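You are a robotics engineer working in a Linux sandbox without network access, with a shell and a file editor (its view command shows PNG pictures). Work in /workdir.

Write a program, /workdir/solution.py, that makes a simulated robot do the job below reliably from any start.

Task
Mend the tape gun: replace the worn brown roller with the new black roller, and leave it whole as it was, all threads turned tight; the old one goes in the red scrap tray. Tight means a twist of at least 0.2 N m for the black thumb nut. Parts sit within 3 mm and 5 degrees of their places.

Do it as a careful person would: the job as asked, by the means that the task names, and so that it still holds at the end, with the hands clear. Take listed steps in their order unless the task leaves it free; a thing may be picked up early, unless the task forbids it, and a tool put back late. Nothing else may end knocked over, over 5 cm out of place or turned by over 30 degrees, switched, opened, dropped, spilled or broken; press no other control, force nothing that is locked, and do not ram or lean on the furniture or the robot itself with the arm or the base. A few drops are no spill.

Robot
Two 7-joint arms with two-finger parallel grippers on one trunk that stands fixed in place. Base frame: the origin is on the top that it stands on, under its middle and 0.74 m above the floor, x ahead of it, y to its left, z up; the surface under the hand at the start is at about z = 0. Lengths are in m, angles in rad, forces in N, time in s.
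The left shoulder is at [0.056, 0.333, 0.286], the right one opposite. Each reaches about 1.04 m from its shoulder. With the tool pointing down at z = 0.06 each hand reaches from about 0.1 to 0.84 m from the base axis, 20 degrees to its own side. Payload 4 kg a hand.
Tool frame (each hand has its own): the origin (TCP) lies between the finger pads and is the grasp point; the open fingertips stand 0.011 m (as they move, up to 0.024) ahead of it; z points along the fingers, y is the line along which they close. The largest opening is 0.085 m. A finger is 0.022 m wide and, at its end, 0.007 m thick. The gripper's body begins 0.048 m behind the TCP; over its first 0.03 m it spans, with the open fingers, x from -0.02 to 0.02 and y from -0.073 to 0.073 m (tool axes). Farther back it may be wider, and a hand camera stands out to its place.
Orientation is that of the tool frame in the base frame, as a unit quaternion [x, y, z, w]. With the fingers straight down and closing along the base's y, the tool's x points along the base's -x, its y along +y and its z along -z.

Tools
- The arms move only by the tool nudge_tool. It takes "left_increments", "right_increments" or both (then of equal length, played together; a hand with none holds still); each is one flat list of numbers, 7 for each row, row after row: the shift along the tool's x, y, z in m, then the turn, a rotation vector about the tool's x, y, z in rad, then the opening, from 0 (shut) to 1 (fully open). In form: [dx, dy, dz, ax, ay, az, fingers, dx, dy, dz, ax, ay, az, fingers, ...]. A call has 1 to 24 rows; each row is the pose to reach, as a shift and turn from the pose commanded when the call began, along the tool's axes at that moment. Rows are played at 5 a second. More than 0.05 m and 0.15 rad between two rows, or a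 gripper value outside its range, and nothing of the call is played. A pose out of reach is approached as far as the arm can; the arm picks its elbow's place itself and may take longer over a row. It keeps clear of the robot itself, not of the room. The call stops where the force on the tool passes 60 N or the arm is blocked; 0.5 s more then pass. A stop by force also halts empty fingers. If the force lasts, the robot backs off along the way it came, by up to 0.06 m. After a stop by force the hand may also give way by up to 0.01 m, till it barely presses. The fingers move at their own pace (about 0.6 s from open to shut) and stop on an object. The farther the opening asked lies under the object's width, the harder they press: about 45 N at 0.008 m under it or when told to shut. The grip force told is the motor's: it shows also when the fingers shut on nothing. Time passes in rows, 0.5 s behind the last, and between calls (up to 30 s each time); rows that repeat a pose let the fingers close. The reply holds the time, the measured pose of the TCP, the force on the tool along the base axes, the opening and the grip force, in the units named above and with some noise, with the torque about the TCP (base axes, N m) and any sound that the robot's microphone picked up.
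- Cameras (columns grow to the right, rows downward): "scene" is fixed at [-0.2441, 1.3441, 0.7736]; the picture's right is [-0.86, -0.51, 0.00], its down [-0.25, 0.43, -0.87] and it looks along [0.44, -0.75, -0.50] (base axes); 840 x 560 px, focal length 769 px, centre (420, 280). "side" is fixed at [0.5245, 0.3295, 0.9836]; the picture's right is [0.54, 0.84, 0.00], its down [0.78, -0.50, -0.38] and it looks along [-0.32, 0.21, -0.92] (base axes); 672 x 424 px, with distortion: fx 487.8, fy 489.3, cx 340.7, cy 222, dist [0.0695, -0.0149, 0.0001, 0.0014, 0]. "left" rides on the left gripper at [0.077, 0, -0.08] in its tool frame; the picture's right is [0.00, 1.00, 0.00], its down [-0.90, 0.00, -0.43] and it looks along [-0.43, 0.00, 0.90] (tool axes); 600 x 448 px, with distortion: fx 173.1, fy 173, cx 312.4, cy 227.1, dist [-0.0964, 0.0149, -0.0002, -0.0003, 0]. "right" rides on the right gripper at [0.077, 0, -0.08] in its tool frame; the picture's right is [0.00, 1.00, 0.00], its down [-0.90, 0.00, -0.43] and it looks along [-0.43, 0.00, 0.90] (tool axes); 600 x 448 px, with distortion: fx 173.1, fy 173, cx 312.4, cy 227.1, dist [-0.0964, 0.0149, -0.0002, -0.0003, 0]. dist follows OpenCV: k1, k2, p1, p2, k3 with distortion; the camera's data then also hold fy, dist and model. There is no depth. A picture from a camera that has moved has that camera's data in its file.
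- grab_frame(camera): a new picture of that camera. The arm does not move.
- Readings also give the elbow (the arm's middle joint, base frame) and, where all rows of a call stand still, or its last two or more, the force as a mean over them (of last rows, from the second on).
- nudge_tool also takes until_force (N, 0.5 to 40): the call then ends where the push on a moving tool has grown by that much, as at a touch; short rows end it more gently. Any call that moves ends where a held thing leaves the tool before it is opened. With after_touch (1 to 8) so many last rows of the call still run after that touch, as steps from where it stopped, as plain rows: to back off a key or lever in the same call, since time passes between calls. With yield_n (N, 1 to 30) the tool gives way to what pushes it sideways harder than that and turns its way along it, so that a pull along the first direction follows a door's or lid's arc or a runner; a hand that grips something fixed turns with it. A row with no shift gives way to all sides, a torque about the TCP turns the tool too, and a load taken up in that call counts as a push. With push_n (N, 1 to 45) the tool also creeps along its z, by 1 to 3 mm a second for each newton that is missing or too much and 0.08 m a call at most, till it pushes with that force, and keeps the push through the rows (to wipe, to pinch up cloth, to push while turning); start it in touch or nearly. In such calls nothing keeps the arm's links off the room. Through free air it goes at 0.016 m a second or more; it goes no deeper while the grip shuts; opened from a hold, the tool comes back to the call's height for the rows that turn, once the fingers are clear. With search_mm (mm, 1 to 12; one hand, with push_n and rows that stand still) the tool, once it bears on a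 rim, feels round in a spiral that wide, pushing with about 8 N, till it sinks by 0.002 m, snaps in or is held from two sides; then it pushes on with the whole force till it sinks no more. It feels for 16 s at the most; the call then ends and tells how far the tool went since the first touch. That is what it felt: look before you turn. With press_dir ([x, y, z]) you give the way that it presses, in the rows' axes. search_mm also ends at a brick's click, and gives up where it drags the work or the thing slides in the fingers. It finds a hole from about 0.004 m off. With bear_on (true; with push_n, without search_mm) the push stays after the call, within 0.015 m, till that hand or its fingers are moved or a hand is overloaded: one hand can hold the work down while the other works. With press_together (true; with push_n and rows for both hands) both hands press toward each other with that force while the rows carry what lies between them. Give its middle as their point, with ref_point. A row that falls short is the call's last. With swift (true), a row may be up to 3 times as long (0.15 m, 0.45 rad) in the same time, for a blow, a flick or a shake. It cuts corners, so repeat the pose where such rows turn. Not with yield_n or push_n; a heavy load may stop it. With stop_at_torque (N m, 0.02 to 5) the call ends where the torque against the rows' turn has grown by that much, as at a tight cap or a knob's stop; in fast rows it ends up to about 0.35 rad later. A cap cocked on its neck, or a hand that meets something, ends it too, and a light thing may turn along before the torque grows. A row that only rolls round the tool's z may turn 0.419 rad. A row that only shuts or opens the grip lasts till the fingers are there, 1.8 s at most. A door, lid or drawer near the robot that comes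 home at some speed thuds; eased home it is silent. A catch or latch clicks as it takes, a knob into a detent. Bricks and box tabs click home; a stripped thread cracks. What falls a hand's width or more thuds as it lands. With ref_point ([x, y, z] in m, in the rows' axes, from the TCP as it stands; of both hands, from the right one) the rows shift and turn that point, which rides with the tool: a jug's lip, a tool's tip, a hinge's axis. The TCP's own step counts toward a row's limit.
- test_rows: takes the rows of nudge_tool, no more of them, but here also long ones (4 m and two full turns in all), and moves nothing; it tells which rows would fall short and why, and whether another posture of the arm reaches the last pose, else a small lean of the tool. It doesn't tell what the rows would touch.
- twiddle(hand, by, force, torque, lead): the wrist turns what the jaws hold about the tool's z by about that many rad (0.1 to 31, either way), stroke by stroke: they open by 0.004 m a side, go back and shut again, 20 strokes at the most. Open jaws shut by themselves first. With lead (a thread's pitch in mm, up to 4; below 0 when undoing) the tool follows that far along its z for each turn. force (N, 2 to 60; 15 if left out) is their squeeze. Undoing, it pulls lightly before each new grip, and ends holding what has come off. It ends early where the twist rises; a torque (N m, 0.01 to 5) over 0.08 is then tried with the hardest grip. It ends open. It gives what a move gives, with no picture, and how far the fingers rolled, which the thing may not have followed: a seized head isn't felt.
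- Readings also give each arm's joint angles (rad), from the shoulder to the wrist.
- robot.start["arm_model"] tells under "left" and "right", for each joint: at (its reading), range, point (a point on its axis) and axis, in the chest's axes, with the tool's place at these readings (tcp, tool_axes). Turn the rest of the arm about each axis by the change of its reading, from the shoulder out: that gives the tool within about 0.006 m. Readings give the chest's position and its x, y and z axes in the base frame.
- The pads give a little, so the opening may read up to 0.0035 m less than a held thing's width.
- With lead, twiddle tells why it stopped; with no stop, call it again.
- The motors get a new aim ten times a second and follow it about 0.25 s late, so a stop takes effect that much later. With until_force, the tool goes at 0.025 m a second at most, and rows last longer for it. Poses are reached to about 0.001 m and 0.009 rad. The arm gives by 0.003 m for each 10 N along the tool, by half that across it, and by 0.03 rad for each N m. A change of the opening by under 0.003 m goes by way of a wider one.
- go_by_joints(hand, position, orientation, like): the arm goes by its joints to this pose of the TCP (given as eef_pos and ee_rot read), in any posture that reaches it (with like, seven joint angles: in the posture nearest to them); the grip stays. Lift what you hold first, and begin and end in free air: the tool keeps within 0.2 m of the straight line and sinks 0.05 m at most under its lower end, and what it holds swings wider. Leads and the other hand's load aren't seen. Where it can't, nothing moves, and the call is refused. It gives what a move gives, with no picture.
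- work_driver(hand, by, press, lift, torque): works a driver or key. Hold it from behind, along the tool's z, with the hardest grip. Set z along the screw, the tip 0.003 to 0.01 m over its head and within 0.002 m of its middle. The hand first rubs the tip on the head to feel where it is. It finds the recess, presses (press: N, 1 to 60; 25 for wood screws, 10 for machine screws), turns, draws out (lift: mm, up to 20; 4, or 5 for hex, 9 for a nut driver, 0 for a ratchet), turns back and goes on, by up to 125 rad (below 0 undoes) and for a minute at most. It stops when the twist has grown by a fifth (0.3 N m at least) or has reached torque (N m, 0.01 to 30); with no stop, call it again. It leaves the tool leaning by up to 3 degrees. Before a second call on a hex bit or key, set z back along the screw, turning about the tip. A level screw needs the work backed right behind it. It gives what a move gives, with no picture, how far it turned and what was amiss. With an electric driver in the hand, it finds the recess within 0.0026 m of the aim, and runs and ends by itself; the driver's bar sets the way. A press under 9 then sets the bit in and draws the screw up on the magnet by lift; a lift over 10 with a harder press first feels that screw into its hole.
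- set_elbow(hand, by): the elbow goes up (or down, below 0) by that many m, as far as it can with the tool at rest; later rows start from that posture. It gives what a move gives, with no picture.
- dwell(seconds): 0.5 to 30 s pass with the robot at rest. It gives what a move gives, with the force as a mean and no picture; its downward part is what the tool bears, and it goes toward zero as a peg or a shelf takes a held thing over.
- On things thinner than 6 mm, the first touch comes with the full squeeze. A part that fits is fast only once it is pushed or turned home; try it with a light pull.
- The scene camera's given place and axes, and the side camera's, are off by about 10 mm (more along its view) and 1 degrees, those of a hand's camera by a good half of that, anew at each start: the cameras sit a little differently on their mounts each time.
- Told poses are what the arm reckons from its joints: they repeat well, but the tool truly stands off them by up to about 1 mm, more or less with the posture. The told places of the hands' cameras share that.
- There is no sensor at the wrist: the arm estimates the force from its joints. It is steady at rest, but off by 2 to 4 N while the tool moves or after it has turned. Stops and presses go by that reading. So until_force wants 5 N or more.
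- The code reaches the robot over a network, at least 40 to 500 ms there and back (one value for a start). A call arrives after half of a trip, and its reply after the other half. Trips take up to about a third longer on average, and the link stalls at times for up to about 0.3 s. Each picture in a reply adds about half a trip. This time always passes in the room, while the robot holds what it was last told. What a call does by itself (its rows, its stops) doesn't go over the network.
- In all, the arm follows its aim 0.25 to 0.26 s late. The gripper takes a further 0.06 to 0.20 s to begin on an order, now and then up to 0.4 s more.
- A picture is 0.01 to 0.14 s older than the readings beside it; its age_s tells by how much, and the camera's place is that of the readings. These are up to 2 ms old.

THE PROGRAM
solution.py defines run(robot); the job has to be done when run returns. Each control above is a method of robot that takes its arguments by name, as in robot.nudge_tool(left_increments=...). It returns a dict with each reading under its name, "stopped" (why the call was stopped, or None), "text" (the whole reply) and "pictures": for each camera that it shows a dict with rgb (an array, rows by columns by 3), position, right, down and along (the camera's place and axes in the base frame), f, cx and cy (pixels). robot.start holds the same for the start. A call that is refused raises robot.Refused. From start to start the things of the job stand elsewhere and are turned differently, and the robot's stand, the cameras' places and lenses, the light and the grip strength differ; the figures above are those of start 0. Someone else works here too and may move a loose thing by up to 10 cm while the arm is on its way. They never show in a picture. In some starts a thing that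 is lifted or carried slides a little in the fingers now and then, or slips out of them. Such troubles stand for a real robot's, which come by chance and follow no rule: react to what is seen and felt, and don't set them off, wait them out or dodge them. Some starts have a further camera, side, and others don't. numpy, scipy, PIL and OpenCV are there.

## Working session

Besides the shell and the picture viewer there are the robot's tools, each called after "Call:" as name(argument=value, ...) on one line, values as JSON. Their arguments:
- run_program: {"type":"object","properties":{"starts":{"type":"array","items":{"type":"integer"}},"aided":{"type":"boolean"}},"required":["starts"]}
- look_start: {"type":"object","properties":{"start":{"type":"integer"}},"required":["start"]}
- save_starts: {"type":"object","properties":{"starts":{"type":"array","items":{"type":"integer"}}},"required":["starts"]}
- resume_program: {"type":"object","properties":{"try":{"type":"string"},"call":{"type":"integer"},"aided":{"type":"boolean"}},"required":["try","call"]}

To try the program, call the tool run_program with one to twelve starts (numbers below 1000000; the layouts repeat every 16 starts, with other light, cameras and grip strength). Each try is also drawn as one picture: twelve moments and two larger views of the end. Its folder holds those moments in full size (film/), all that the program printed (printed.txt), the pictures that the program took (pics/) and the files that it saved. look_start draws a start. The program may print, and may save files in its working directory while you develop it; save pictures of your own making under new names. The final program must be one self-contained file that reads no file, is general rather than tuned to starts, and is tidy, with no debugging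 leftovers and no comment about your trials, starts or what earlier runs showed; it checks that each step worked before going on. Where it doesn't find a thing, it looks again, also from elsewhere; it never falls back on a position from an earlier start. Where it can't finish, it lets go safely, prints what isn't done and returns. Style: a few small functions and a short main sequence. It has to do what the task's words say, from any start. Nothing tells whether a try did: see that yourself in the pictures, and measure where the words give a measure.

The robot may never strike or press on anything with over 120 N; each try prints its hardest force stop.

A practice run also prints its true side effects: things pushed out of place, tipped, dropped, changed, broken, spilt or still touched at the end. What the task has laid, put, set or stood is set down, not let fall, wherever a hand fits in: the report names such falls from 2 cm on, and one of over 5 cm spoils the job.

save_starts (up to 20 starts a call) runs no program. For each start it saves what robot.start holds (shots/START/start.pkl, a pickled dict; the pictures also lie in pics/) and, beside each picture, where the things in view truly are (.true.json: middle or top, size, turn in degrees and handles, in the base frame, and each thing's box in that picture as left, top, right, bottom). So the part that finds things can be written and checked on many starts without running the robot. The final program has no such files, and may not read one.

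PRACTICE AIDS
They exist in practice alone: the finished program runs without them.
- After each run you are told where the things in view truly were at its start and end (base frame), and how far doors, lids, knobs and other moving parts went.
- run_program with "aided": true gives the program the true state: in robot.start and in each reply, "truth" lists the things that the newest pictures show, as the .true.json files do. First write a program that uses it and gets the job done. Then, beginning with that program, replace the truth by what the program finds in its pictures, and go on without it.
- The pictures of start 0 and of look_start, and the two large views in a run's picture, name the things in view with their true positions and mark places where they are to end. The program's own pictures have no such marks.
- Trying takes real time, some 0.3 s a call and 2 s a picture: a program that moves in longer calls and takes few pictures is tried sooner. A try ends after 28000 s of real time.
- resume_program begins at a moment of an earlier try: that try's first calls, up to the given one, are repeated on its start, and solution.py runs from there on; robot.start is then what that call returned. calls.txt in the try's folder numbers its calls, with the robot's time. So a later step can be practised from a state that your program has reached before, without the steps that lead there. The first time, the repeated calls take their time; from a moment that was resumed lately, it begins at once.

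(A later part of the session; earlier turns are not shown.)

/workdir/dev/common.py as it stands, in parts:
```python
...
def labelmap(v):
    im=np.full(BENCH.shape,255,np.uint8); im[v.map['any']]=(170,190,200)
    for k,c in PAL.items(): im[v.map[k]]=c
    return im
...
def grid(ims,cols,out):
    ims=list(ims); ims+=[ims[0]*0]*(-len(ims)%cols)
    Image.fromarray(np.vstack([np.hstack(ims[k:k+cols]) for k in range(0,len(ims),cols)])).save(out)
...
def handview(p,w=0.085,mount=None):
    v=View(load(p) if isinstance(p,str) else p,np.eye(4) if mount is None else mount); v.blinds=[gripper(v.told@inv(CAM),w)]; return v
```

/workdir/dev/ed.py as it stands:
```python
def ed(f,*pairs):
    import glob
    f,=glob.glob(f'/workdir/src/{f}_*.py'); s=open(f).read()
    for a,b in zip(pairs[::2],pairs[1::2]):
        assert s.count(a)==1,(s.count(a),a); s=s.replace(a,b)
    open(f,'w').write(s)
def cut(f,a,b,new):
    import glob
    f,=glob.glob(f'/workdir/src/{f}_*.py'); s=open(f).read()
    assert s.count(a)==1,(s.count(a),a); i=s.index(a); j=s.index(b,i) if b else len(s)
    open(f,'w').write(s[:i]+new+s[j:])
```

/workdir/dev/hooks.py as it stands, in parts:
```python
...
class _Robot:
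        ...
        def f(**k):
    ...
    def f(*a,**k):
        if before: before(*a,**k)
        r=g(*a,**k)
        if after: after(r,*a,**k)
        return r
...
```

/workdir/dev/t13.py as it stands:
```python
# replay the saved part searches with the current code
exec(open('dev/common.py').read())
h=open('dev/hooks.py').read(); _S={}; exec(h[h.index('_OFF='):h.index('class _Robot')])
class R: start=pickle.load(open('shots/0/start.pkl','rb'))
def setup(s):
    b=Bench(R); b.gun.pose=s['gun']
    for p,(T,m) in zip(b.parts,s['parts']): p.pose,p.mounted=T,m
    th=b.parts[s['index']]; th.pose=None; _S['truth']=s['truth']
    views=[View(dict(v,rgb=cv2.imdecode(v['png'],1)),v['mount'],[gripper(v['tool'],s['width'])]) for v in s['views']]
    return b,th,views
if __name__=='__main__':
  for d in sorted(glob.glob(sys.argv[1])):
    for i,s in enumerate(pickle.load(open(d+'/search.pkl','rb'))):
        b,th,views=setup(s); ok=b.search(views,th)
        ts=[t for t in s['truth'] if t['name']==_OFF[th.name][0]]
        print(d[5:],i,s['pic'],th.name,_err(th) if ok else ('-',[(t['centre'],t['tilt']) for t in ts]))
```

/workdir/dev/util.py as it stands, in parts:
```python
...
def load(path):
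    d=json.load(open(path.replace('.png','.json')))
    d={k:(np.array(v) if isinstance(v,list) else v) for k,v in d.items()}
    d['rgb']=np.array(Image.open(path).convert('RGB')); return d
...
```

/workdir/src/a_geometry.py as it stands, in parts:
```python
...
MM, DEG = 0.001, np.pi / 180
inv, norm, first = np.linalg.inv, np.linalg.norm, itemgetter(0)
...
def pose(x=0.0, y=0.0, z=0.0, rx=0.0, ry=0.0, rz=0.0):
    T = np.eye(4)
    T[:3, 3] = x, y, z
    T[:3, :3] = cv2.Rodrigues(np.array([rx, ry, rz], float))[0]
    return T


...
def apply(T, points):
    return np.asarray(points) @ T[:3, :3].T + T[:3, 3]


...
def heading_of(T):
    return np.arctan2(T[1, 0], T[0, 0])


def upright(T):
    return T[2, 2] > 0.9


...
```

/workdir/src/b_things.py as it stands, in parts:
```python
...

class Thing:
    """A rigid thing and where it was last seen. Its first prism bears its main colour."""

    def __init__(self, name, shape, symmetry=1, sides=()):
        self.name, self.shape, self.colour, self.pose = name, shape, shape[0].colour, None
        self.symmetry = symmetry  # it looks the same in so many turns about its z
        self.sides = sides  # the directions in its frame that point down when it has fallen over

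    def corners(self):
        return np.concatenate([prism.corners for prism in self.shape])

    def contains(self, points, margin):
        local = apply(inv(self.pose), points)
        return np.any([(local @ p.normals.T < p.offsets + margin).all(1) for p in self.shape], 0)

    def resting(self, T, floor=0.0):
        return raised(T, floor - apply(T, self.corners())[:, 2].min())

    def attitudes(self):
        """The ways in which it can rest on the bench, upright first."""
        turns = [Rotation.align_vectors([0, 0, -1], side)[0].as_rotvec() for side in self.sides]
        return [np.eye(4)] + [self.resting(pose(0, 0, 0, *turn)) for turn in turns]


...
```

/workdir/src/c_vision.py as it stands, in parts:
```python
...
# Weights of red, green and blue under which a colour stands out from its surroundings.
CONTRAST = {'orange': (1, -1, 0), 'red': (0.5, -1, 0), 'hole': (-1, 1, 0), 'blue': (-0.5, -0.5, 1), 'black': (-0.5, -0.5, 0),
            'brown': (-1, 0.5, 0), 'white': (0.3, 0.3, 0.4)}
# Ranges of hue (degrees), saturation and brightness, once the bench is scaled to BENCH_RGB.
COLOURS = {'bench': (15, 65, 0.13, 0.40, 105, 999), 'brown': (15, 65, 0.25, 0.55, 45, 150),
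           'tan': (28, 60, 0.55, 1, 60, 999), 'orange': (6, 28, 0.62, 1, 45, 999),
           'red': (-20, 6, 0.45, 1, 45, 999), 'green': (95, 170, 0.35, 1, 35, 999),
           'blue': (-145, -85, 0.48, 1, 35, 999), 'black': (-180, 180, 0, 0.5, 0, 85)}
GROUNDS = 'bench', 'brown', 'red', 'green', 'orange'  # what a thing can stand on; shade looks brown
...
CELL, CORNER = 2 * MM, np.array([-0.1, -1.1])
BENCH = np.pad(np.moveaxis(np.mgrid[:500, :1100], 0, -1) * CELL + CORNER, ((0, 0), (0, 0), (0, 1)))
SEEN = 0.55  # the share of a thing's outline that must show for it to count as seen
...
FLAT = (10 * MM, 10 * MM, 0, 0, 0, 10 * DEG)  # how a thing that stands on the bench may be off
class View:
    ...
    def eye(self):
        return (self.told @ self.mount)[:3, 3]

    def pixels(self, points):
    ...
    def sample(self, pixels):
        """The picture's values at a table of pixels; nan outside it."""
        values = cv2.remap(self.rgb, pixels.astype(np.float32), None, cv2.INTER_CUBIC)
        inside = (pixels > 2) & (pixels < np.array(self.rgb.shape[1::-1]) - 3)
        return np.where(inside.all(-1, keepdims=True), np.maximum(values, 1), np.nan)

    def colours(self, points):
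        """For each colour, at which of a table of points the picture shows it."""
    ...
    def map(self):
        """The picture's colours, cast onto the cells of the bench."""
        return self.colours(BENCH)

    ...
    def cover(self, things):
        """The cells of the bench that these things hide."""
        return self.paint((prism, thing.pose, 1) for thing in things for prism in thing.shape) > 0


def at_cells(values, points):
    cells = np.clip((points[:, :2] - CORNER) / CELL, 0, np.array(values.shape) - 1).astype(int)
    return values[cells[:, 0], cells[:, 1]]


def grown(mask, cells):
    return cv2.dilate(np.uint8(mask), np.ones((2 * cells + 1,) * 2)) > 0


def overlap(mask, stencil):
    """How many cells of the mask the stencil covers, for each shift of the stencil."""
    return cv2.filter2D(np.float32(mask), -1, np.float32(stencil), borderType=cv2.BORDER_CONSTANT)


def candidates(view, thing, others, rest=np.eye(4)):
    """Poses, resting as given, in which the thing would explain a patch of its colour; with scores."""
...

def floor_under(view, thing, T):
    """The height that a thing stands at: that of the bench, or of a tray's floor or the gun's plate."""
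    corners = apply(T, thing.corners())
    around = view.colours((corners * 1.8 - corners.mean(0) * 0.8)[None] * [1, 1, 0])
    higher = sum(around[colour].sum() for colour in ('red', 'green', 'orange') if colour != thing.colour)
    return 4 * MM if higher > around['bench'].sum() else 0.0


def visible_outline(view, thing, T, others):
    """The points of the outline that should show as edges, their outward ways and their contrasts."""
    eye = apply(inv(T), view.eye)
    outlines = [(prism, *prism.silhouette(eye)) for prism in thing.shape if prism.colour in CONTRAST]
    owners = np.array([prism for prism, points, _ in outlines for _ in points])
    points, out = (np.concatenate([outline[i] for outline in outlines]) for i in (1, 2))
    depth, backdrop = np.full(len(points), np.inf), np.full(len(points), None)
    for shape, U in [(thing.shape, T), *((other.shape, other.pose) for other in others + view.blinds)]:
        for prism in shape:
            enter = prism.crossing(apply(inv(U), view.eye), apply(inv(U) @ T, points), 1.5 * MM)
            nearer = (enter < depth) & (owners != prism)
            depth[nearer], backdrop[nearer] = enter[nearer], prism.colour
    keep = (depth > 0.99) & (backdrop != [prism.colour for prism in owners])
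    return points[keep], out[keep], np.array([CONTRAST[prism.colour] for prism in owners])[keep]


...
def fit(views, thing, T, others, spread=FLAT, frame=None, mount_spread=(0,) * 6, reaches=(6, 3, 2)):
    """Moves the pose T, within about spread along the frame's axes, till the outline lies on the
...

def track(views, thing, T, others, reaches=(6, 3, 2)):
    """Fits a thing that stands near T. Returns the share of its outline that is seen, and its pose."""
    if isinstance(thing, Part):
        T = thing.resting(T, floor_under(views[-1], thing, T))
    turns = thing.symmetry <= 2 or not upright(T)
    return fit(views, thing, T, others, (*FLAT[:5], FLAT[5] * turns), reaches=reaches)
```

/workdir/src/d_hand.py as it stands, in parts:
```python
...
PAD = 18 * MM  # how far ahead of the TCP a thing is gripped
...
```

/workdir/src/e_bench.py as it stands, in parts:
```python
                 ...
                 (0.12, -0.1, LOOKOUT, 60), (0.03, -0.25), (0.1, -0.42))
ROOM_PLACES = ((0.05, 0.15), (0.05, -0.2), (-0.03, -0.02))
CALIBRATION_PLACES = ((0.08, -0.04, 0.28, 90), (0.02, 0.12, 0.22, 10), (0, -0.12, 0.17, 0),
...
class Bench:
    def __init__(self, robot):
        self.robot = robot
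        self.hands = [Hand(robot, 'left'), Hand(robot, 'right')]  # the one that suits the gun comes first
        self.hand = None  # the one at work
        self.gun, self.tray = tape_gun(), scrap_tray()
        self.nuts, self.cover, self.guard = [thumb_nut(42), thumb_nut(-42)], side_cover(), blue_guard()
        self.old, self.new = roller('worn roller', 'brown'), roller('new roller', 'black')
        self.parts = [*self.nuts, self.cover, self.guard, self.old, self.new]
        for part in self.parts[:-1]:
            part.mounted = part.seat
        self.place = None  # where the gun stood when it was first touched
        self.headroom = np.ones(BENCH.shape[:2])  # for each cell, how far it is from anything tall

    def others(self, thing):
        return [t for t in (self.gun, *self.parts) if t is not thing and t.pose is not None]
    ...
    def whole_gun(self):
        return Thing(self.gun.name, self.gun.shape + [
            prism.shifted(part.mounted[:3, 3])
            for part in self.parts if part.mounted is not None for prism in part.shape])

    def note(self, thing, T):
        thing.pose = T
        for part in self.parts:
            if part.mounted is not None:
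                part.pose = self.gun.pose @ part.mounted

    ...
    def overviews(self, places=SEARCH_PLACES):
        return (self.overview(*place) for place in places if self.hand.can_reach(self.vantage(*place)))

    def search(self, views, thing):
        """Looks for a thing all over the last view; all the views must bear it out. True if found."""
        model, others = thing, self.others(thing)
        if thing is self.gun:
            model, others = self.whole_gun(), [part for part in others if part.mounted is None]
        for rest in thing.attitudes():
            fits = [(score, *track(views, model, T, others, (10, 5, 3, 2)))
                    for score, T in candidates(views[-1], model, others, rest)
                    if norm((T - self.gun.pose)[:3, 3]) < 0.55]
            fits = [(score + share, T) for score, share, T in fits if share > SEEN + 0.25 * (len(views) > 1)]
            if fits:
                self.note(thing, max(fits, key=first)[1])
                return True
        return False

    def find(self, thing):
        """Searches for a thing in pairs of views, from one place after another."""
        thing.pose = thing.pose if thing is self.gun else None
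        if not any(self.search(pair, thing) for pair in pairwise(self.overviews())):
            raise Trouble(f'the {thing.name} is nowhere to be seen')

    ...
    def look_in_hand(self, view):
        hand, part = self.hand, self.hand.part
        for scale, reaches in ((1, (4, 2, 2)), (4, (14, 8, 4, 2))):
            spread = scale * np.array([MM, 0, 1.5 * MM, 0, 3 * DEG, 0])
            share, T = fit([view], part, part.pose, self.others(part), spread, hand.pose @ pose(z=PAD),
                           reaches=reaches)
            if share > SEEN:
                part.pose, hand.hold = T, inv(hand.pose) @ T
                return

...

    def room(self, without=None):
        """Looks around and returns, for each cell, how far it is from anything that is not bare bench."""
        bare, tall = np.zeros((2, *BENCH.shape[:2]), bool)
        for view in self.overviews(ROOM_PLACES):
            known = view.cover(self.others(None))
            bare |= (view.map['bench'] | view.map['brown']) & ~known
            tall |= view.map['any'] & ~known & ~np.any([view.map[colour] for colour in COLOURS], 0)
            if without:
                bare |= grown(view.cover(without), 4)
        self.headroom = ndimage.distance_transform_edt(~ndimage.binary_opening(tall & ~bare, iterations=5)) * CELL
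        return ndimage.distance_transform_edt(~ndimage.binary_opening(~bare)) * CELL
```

View /workdir/v/a.png

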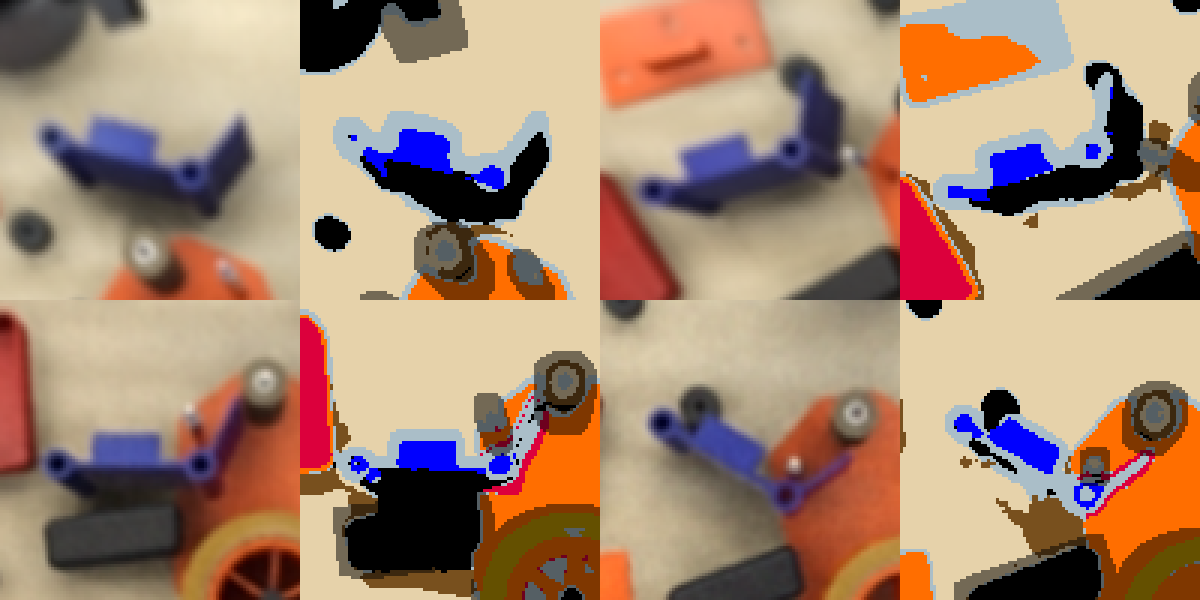

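```bash
cd /workdir && python - <<'E'
exec(open('dev/ed.py').read())
ed('c',"'orange': (6, 28, 0.62, 1, 45, 999)","'orange': (6, 28, 0.5, 1, 45, 999)","'blue': (-145, -85, 0.48, 1, 35, 999)","'blue': (-135, -30, 0.22, 1, 35, 999)",
"""CONTRAST = {'orange': (1, -1, 0), 'red': (0.5, -1, 0), 'hole': (-1, 1, 0), 'blue': (-0.5, -0.5, 1), 'black': (-0.5, -0.5, 0),
            'brown'""","""CONTRAST = {'orange': (1, -1, 0), 'red': (0.5, -1, 0), 'hole': (-1, 1, 0), 'blue': (-0.5, -0.5, 1),
            'black': (-0.5, -0.5, 0), 'brown'""")
cut('c',"def floor_under","def visible_outline",'''def floor_under(view, thing, T):
    """The height that a thing stands at: that of the bench, or of a tray's floor or the gun's plate."""
    corners = apply(T, thing.corners())
    around = view.colours((corners * 1.8 - corners.mean(0) * 0.8)[None] * [1, 1, 0])
    higher = sum(around[colour].sum() for colour in ('red', 'green', 'orange') if colour != thing.colour)
    return 4 * MM if higher > around['bench'].sum() else 0.0


''')
cut('c',"def track(",None,'''def track(views, thing, T, others, reaches=(6, 3, 2)):
    """Fits a thing that rests near T. Returns the share of its outline that is seen, and its pose."""
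    spread = np.multiply(FLAT, [1] * 5 + [thing.symmetry <= 2 or not upright(T)])
    if T[2, 3] - thing.resting(T)[2, 3] > PERCH / 2:
        spread[2:5] = np.multiply((8 * MM, 6 * DEG, 6 * DEG), len(views) > 1)
    elif isinstance(thing, Part):
        T = thing.resting(T, floor_under(views[-1], thing, T))
    return fit(views, thing, T, others, spread, reaches=reaches)
''')
ed('b',"""        \"\"\"The ways in which it can rest on the bench, upright first.\"\"\"""","""        \"\"\"The ways in which it can rest on the bench, upright first, or on top of the gun.\"\"\"""",
"return [np.eye(4)] + [self.resting(pose(0, 0, 0, *turn)) for turn in turns]","return [np.eye(4), *(self.resting(pose(0, 0, 0, *turn)) for turn in turns), pose(z=PERCH)]",
"class Thing:","PERCH = 59 * MM  # about how high a thing lies that has fallen onto the gun\n\n\nclass Thing:")
cut('e',"    def search(","    def find(",'''    def search(self, views, thing):
        """Looks for a thing all over the last view; all the views must bear it out. True if found."""
        model, others = thing, self.others(thing)
        if thing is self.gun:
            model, others = self.whole_gun(), [part for part in others if part.mounted is None]
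        for rest in thing.attitudes():
            fits = [(score, *track(views, model, T, others, (10, 5, 3, 2)))
                    for score, T in candidates(views[-1], model, others, rest)
                    if norm((T - self.gun.pose)[:2, 3]) < (0.55 if rest[2, 3] < PERCH else 0.15)
                    and at_cells(self.headroom, T[None, :3, 3]) > 20 * MM]
            fits = [(score + share, T) for score, share, T in fits if share > SEEN + 0.2 * (len(views) > 1)]
            if fits:
                self.note(thing, max(fits, key=first)[1])
                return True
        return False

''')
cut('e',"    def room(",None,'''    def survey(self, without=()):
        """Looks around and maps the bare bench, as it would be without the given things."""
        bare, tall = np.zeros((2, *BENCH.shape[:2]), bool)
        for view in self.overviews(SURVEY_PLACES):
            unknown = view.map['any'] & ~view.cover(self.others(None))
            bare |= unknown & (view.map['bench'] | view.map['brown']) | grown(view.cover(without), 4)
            tall |= unknown & ~np.any([view.map[colour] for colour in (*GROUNDS, 'black')], 0)
        self.headroom = distance_from(ndimage.binary_opening(tall & ~bare, iterations=5))
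        self.room = distance_from(ndimage.binary_opening(~bare))
''')
ed('e',"ROOM_PLACES =","SURVEY_PLACES =",
"""        self.headroom = np.ones(BENCH.shape[:2])  # for each cell, how far it is from anything tall
""","""        self.headroom = np.ones(BENCH.shape[:2])  # for each cell, how far it is from anything tall
        self.room = None  # and how far from anything at all; None when that is out of date
""",
"""            spread = scale * np.array([MM, 0, 1.5 * MM, 0, 3 * DEG, 0])
            share, T = fit([view], part, part.pose, self.others(part), spread, hand.pose @ pose(z=PAD),
                           reaches=reaches)
""","""            spread = scale * np.array([0.5 * MM, 0, 2 * MM, 0, 3 * DEG, 0])
            share, T = fit([view], part, part.pose, self.others(part), spread, pads, reaches=reaches)
""","""        hand, part = self.hand, self.hand.part
""","""        hand, part = self.hand, self.hand.part
        pads = pose(*apply(hand.pose, [0, 0, PAD]), rz=heading_of(hand.pose))
""")
ed('c',"def overlap(",'''def distance_from(mask):
    return ndimage.distance_transform_edt(~mask) * CELL


def overlap(''')
E
sed -i 's/b,th,views=setup(s); ok=b.search(views,th)$/b,th,views=setup(s); b.headroom=headroom(d); ok=b.search(views,th)/' dev/t13.py
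python - <<'E'
s=open('/workdir/dev/t13.py').read()
s=s.replace("if __name__","""import functools
@functools.cache
def headroom(d):
    # from the survey pictures of that run: the first three high pictures after the first nut came off
    P=sorted((f for f in glob.glob(d+'/pics/*.png') if '/000_' not in f),key=lambda f:int(f.split('/')[-1].split('_')[0]))
    s=pickle.load(open(d+'/search.pkl','rb'))[0]; b=Bench(R); b.note(b.gun,s['gun'])
    hi=[p for p in P[20:] if json.load(open(p[:-3]+'json'))['position'][2]>0.38][:3]
    b.overviews=lambda places:[handview(p,0.025,s['views'][0]['mount']) for p in hi]
    b.survey(); return b.headroom
if __name__""")
open('/workdir/dev/t13.py','w').write(s)
E
cat runs/023_start30/pics/015_right.json | head -c 400; time python dev/t13.py 'runs/023_start[34]*' | cut -c1-150 | sed 's/023_start//'
```

```text
{"position": [0.2759, 0.1, 0.41], "right": [0.0005, -1.0, 0.0039], "down": [-0.9036, 0.0012, 0.4284], "along": [-0.4284, -0.0037, -0.9036], "f": 173.1, "cx": 312.4, "cy": 227.1, "fy": 173.0, "dist": [-0.0964, 0.0149, -0.0002, -0.0003, 0], "model": "radial", "age_s": 0.095}30 0 122 new roller (157.7 451.7 0.0) 0.0d tilt 0.0 err (0.7 2.7 0.0) true -56d 0
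30 1 123 new roller ('-', [([0.157, 0.449, 0.023], 0)])
30 2 124 new roller (158.1 450.2 0.0) 0.0d tilt 0.0 err (1.1 1.2 0.0) true -56d 0
32 0 57 thumb nut (384.6 750.6 0.0) 15.0d tilt 0.0 err (205.6 227.6 -5.5) true -83d 90
32 1 58 thumb nut ('-', [([0.179, 0.523, 0.012], 90), ([0.251, 0.479, 0.065], 0)])
32 2 59 thumb nut (773.9 423.7 13.0) 150.3d tilt 90.0 err (517.3 -52.1 -52.0) true 11d 0
32 3 60 thumb nut (384.6 750.0 0.0) 15.0d tilt 0.0 err (205.6 227.0 -5.5) true -83d 90
32 4 69 thumb nut ('-', [([0.179, 0.523, 0.012], 90), ([0.251, 0.479, 0.065], 0)])
32 5 70 thumb nut ('-', [([0.179, 0.523, 0.012], 90), ([0.251, 0.479, 0.065], 0)])
33 0 51 thumb nut (227.6 215.9 0.0) 15.0d tilt 0.0 err (-0.4 0.9 -0.5) true -33d 0
33 1 106 side cover (220.3 259.1 0.0) 28.0d tilt 0.0 err (-0.4 1.0 -2.0) true 28d 5
33 2 141 blue guard (288.4 -165.7 8.4) 65.4d tilt 90.0 err (-0.0 -0.0 -0.5) true 16d 90
33 3 157 new roller (276.9 474.6 4.0) 0.0d tilt 0.0 err (-1.1 0.6 0.0) true -134d 0
33 4 167 blue guard (307.0 225.7 4.0) 16.6d tilt 0.0 err (-1.3 -0.6 1.2) true 17d 5
33 5 168 blue guard (306.9 225.8 4.0) 16.9d tilt 0.0 err (-1.4 -0.6 1.2) true 17d 5
33 6 169 blue guard (307.5 224.1 4.0) 16.7d tilt 0.0 err (-0.8 -2.3 1.2) true 17d 5
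33 7 170 blue guard (307.3 224.2 4.0) 17.1d tilt 0.0 err (-1.0 -2.3 1.2) true 17d 5
33 8 171 blue guard (306.8 225.1 4.0) 17.3d tilt 0.0 err (-1.5 -1.5 1.2) true 17d 5
33 9 172 blue guard (306.3 227.0 4.0) 17.9d tilt 0.0 err (-2.0 0.2 1.2) true 17d 5
35 0 51 thumb nut (170.7 162.7 0.0) 15.0d tilt 0.0 err (-1.3 -0.3 -0.5) true -17d 0
35 1 104 thumb nut (89.8 205.6 0.0) 15.0d tilt 0.0 err (0.8 0.6 -0.5) true 74d 180
35 2 127 blue guard (245.5 159.8 4.0) -1.7d tilt 0.0 err (-1.4 -1.2 1.2) true -1d 5
35 3 128 blue guard (244.8 159.5 4.0) -0.5d tilt 0.0 err (-2.3 -1.9 1.2) true -1d 5
35 4 129 blue guard (244.6 159.1 4.0) -0.7d tilt 0.0 err (-2.4 -2.2 1.2) true -1d 5
35 5 130 blue guard (244.7 160.4 4.0) -0.6d tilt 0.0 err (-2.3 -0.9 1.2) true -1d 5
35 6 131 blue guard (245.0 160.6 4.0) -0.8d tilt 0.0 err (-2.0 -0.7 1.2) true -1d 5
35 7 132 blue guard (245.2 160.8 4.0) -0.4d tilt 0.0 err (-1.8 -0.5 1.2) true -1d 5
40 0 57 thumb nut (57.7 75.5 0.0) 15.0d tilt 0.0 err (-1.3 -0.5 -0.5) true 73d 0
40 1 104 thumb nut (356.1 259.1 0.0) 15.0d tilt 0.0 err (-1.9 -0.9 -0.5) true -67d 0
40 2 119 side cover (410.2 158.1 0.0) 34.1d tilt 0.0 err (-2.0 -0.1 0.0) true 34d 0
40 3 134 blue guard (229.7 222.1 4.0) -30.1d tilt 0.0 err (-2.9 -1.2 1.2) true -31d 4
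40 4 135 blue guard (229.8 222.3 4.0) -30.0d tilt 0.0 err (-2.9 -1.0 1.2) true -31d 4
40 5 136 blue guard (229.6 221.6 4.0) -30.6d tilt 0.0 err (-2.9 -1.6 1.2) true -31d 4
40 6 137 blue guard (229.6 221.7 4.0) -30.7d tilt 0.0 err (-2.9 -1.4 1.2) true -31d 4
40 7 138 blue guard (230.3 222.3 4.0) -30.3d tilt 0.0 err (-2.3 -0.9 1.2) true -31d 4
40 8 139 blue guard (231.0 222.7 4.0) -29.8d tilt 0.0 err (-1.8 -0.7 1.2) true -31d 4
43 0 51 thumb nut (92.1 -79.7 0.0) 15.0d tilt 0.0 err (0.1 0.3 -0.5) true 29d 0
43 1 98 thumb nut (246.0 35.1 0.0) 15.0d tilt 0.0 err (1.0 0.1 -0.5) true -96d 0
43 2 113 side cover (221.1 34.9 0.0) 53.6d tilt 0.0 err (0.6 0.1 -3.0) true 54d 5
43 3 128 blue guard (126.0 87.3 0.0) -13.9d tilt 0.0 err (-1.1 -0.6 0.2) true -14d 0
43 4 129 blue guard (125.7 86.9 0.0) -14.5d tilt 0.0 err (-1.2 -0.7 0.2) true -14d 0
43 5 130 blue guard (125.4 86.7 0.0) -15.0d tilt 0.0 err (-1.4 -0.8 0.2) true -14d 0
43 6 131 blue guard (125.9 86.8 0.0) -14.8d tilt 0.0 err (-1.0 -0.8 0.2) true -14d 0
43 7 132 blue guard (126.3 87.5 0.0) -14.0d tilt 0.0 err (-0.7 -0.3 0.2) true -14d 0
43 8 133 blue guard (126.4 88.0 0.0) -14.1d tilt 0.0 err (-0.7 0.3 0.2) true -14d 0
43 9 149 new roller (188.6 245.0 0.0) 0.0d tilt 0.0 err (-0.4 1.0 0.0) true -141d 0
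43 10 153 new roller (192.0 224.3 14.0) -94.1d tilt 90.0 err (0.4 0.4 -0.0) true 176d 90
43 11 172 blue guard (223.0 -13.9 0.0) 16.8d tilt 0.0 err (-0.3 -1.3 0.2) true 16d 0
43 12 173 blue guard (223.5 -11.0 4.0) 17.0d tilt 0.0 err (0.2 1.5 4.2) true 16d 0
43 13 174 blue guard (223.2 -10.5 4.0) 16.7d tilt 0.0 err (-0.1 2.1 4.2) true 16d 0
43 14 175 blue guard (222.4 -14.0 0.0) 16.7d tilt 0.0 err (-0.9 -1.4 0.2) true 16d 0
43 15 176 blue guard (222.6 -13.1 0.0) 16.2d tilt 0.0 err (-0.7 -0.4 0.2) true 16d 0
43 16 177 blue guard (224.6 -13.3 4.0) 16.3d tilt 0.0 err (1.4 -0.6 4.2) true 16d 0
44 0 51 thumb nut (334.3 396.1 0.0) 15.0d tilt 0.0 err (74.3 122.1 -4.5) true -149d 0
44 1 52 thumb nut (334.3 396.4 0.0) 15.0d tilt 0.0 err (74.3 122.4 -4.5) true -149d 0
44 2 53 thumb nut (334.1 395.5 0.0) 15.0d tilt 0.0 err (74.1 121.5 -4.5) true -149d 0
44 3 54 thumb nut (333.9 395.3 0.0) 15.0d tilt 0.0 err (73.9 121.3 -4.5) true -149d 0
47 0 51 thumb nut (406.8 429.3 0.0) 15.0d tilt 0.0 err (140.8 273.3 -58.5) true 18d 0
47 1 57 thumb nut (406.9 429.4 0.0) 15.0d tilt 0.0 err (140.9 273.4 -58.5) true 18d 0
47 2 63 thumb nut (406.9 429.7 0.0) 15.0d tilt 0.0 err (140.9 273.7 -58.5) true 18d 0
47 3 69 thumb nut (406.8 429.5 0.0) 15.0d tilt 0.0 err (140.8 273.5 -58.5) true 18d 0
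47 4 75 thumb nut (407.0 429.7 0.0) 15.0d tilt 0.0 err (141.0 273.7 -58.5) true 18d 0
real	0m33.406s
user	0m33.013s
sys	0m0.440s
```

```bash
cd /workdir && cat > dev/t16.py <<'E'
src=open('dev/t13.py').read().replace('return b.headroom','return b'); __name__='x'; exec(src)
ims=[]
for d in sorted(glob.glob(sys.argv[1])):
    b=headroom(d); im=np.full(BENCH.shape,255,np.uint8); im[b.room>0]=(230,210,170); im[b.headroom<0.02]=(170,190,200); im[b.headroom==0]=(60,60,90)
    im=im[::2,::2][::-1,::-1][:,50:450].copy(); cv2.putText(im,d[5:],(3,14),0,0.5,(255,0,0)); ims.append(np.pad(im,((1,1),(1,1),(0,0))))
grid(ims,4,'v/a.png')
E
python dev/t16.py 'runs/023_start*'
```

```text
(no output)
```

View /workdir/v/a.png

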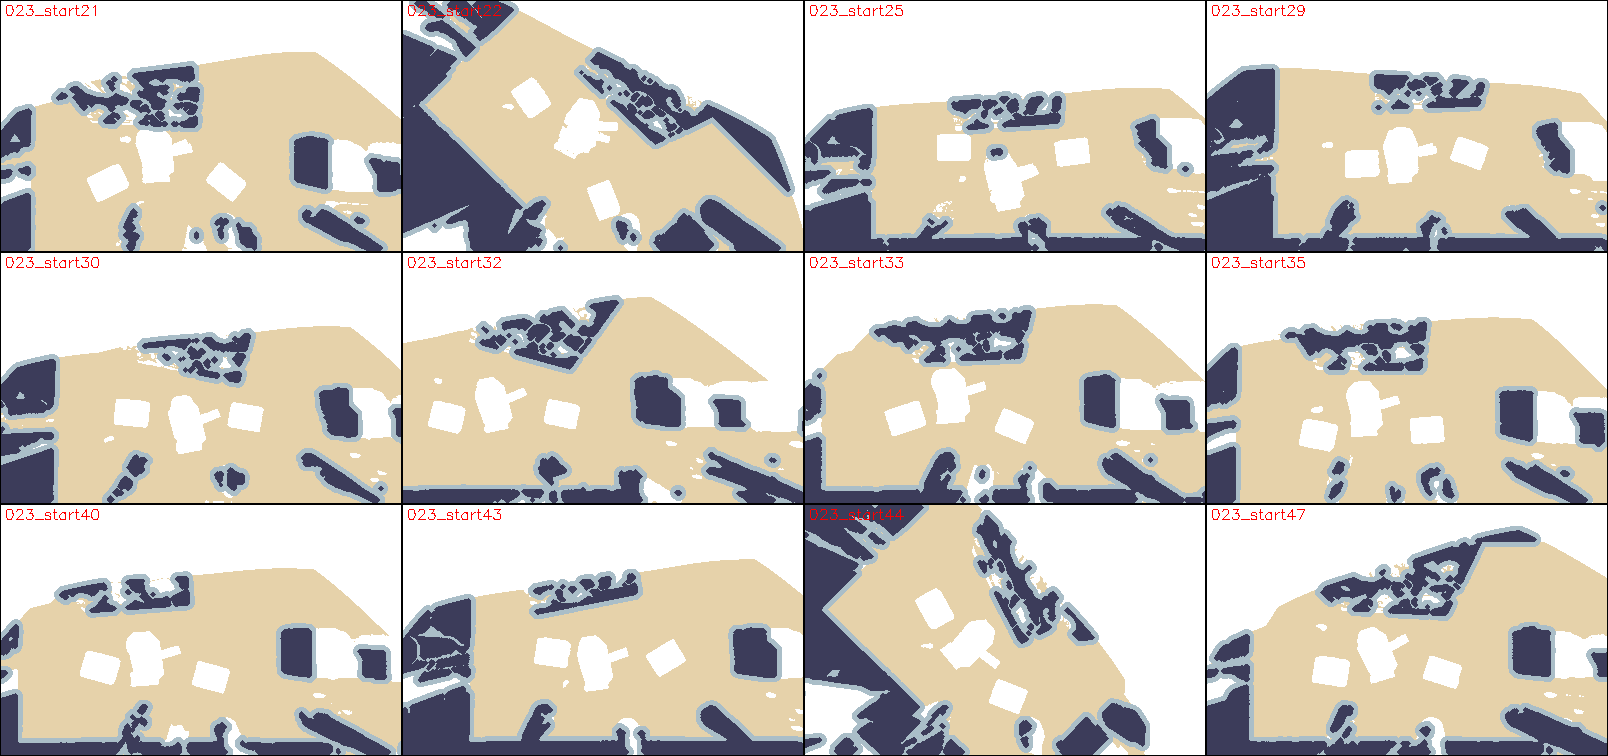

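```bash
cd /workdir && cat > dev/t17.py <<'E'
src=open('dev/t13.py').read().replace('return b.headroom','return b'); __name__='x'; exec(src)
ims=[]
for d in sys.argv[1:]:
    b=headroom(d)
    vs=b.overviews(0)
    for v in vs: ims.append(np.clip(np.nan_to_num(v.sample(v.pixels(BENCH))),0,255).astype(np.uint8)[::2,::2][::-1,::-1][30:,50:450])
    for v in vs: ims.append(labelmap(v)[::2,::2][::-1,::-1][30:,50:450])
grid(ims,3,'v/a.png')
E
python dev/t17.py runs/023_start21 runs/023_start30
```

```text
(no output)
```

View /workdir/v/a.png

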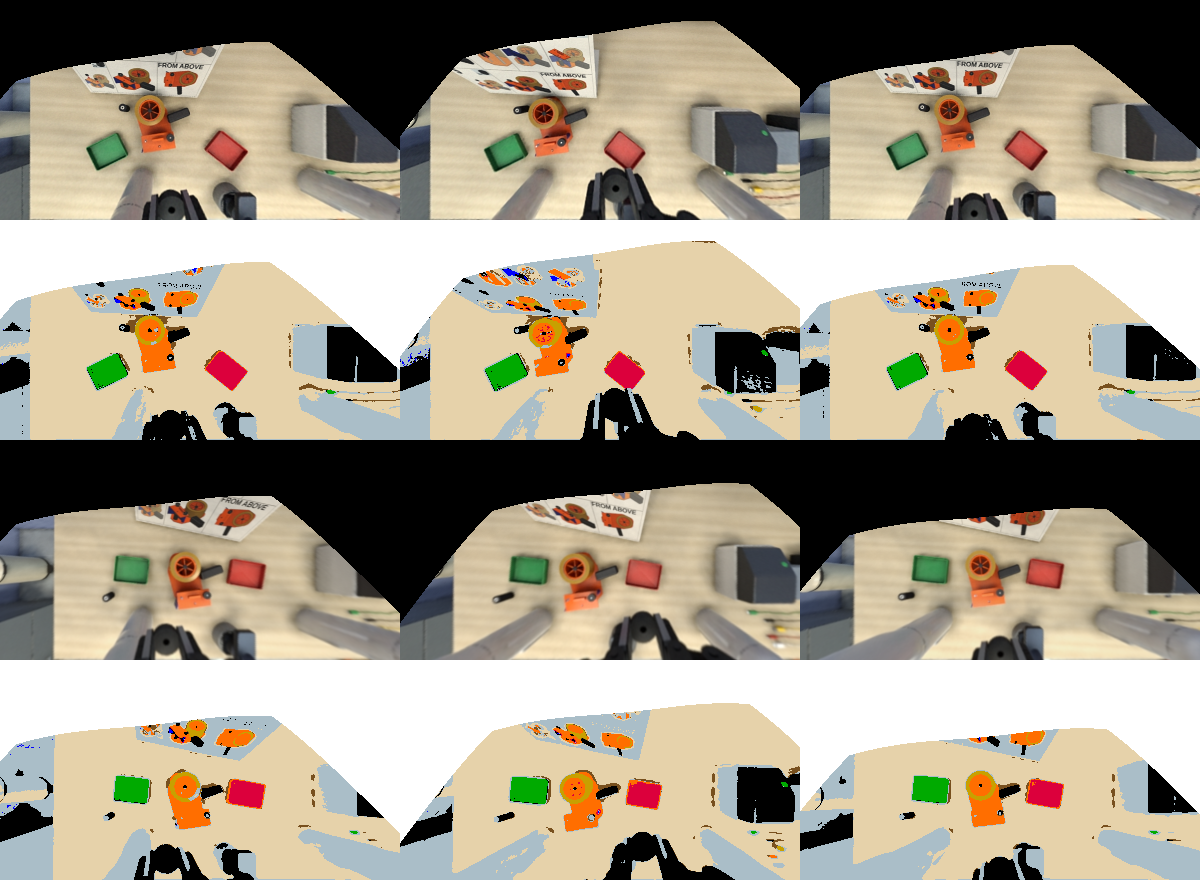

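```bash
cd /workdir && python - <<'E'
exec(open('dev/ed.py').read())
cut('e',"    def survey(",None,'''    def survey(self, without=()):
        """Looks around and maps the bare bench, as it would be without the given things."""
        bare, tall, seen = np.zeros((3, *BENCH.shape[:2]), bool)
        for view in self.overviews(SURVEY_PLACES):
            unknown = view.map['any'] & ~view.cover(self.others(None))
            bare |= broad(unknown & (view.map['bench'] | view.map['brown']), 2) | grown(view.cover(without), 4)
            tall |= unknown & ~np.any([view.map[colour] for colour in (*GROUNDS, 'tan', 'black')], 0)
            seen |= view.map['any']
        self.headroom = distance_from(~broad(~broad((tall | ~seen) & ~bare, 4), 15))
        self.room = distance_from(broad(~bare, 1))
''')
ed('e',"> 20 * MM]","> 10 * MM]")
ed('c',"def distance_from(",'''def broad(mask, cells):
    """The mask without its narrow parts."""
    return grown(~grown(~mask, cells), cells)


def distance_from(''')
E
python dev/t16.py 'runs/023_start*'
```

```text
(no output)
```

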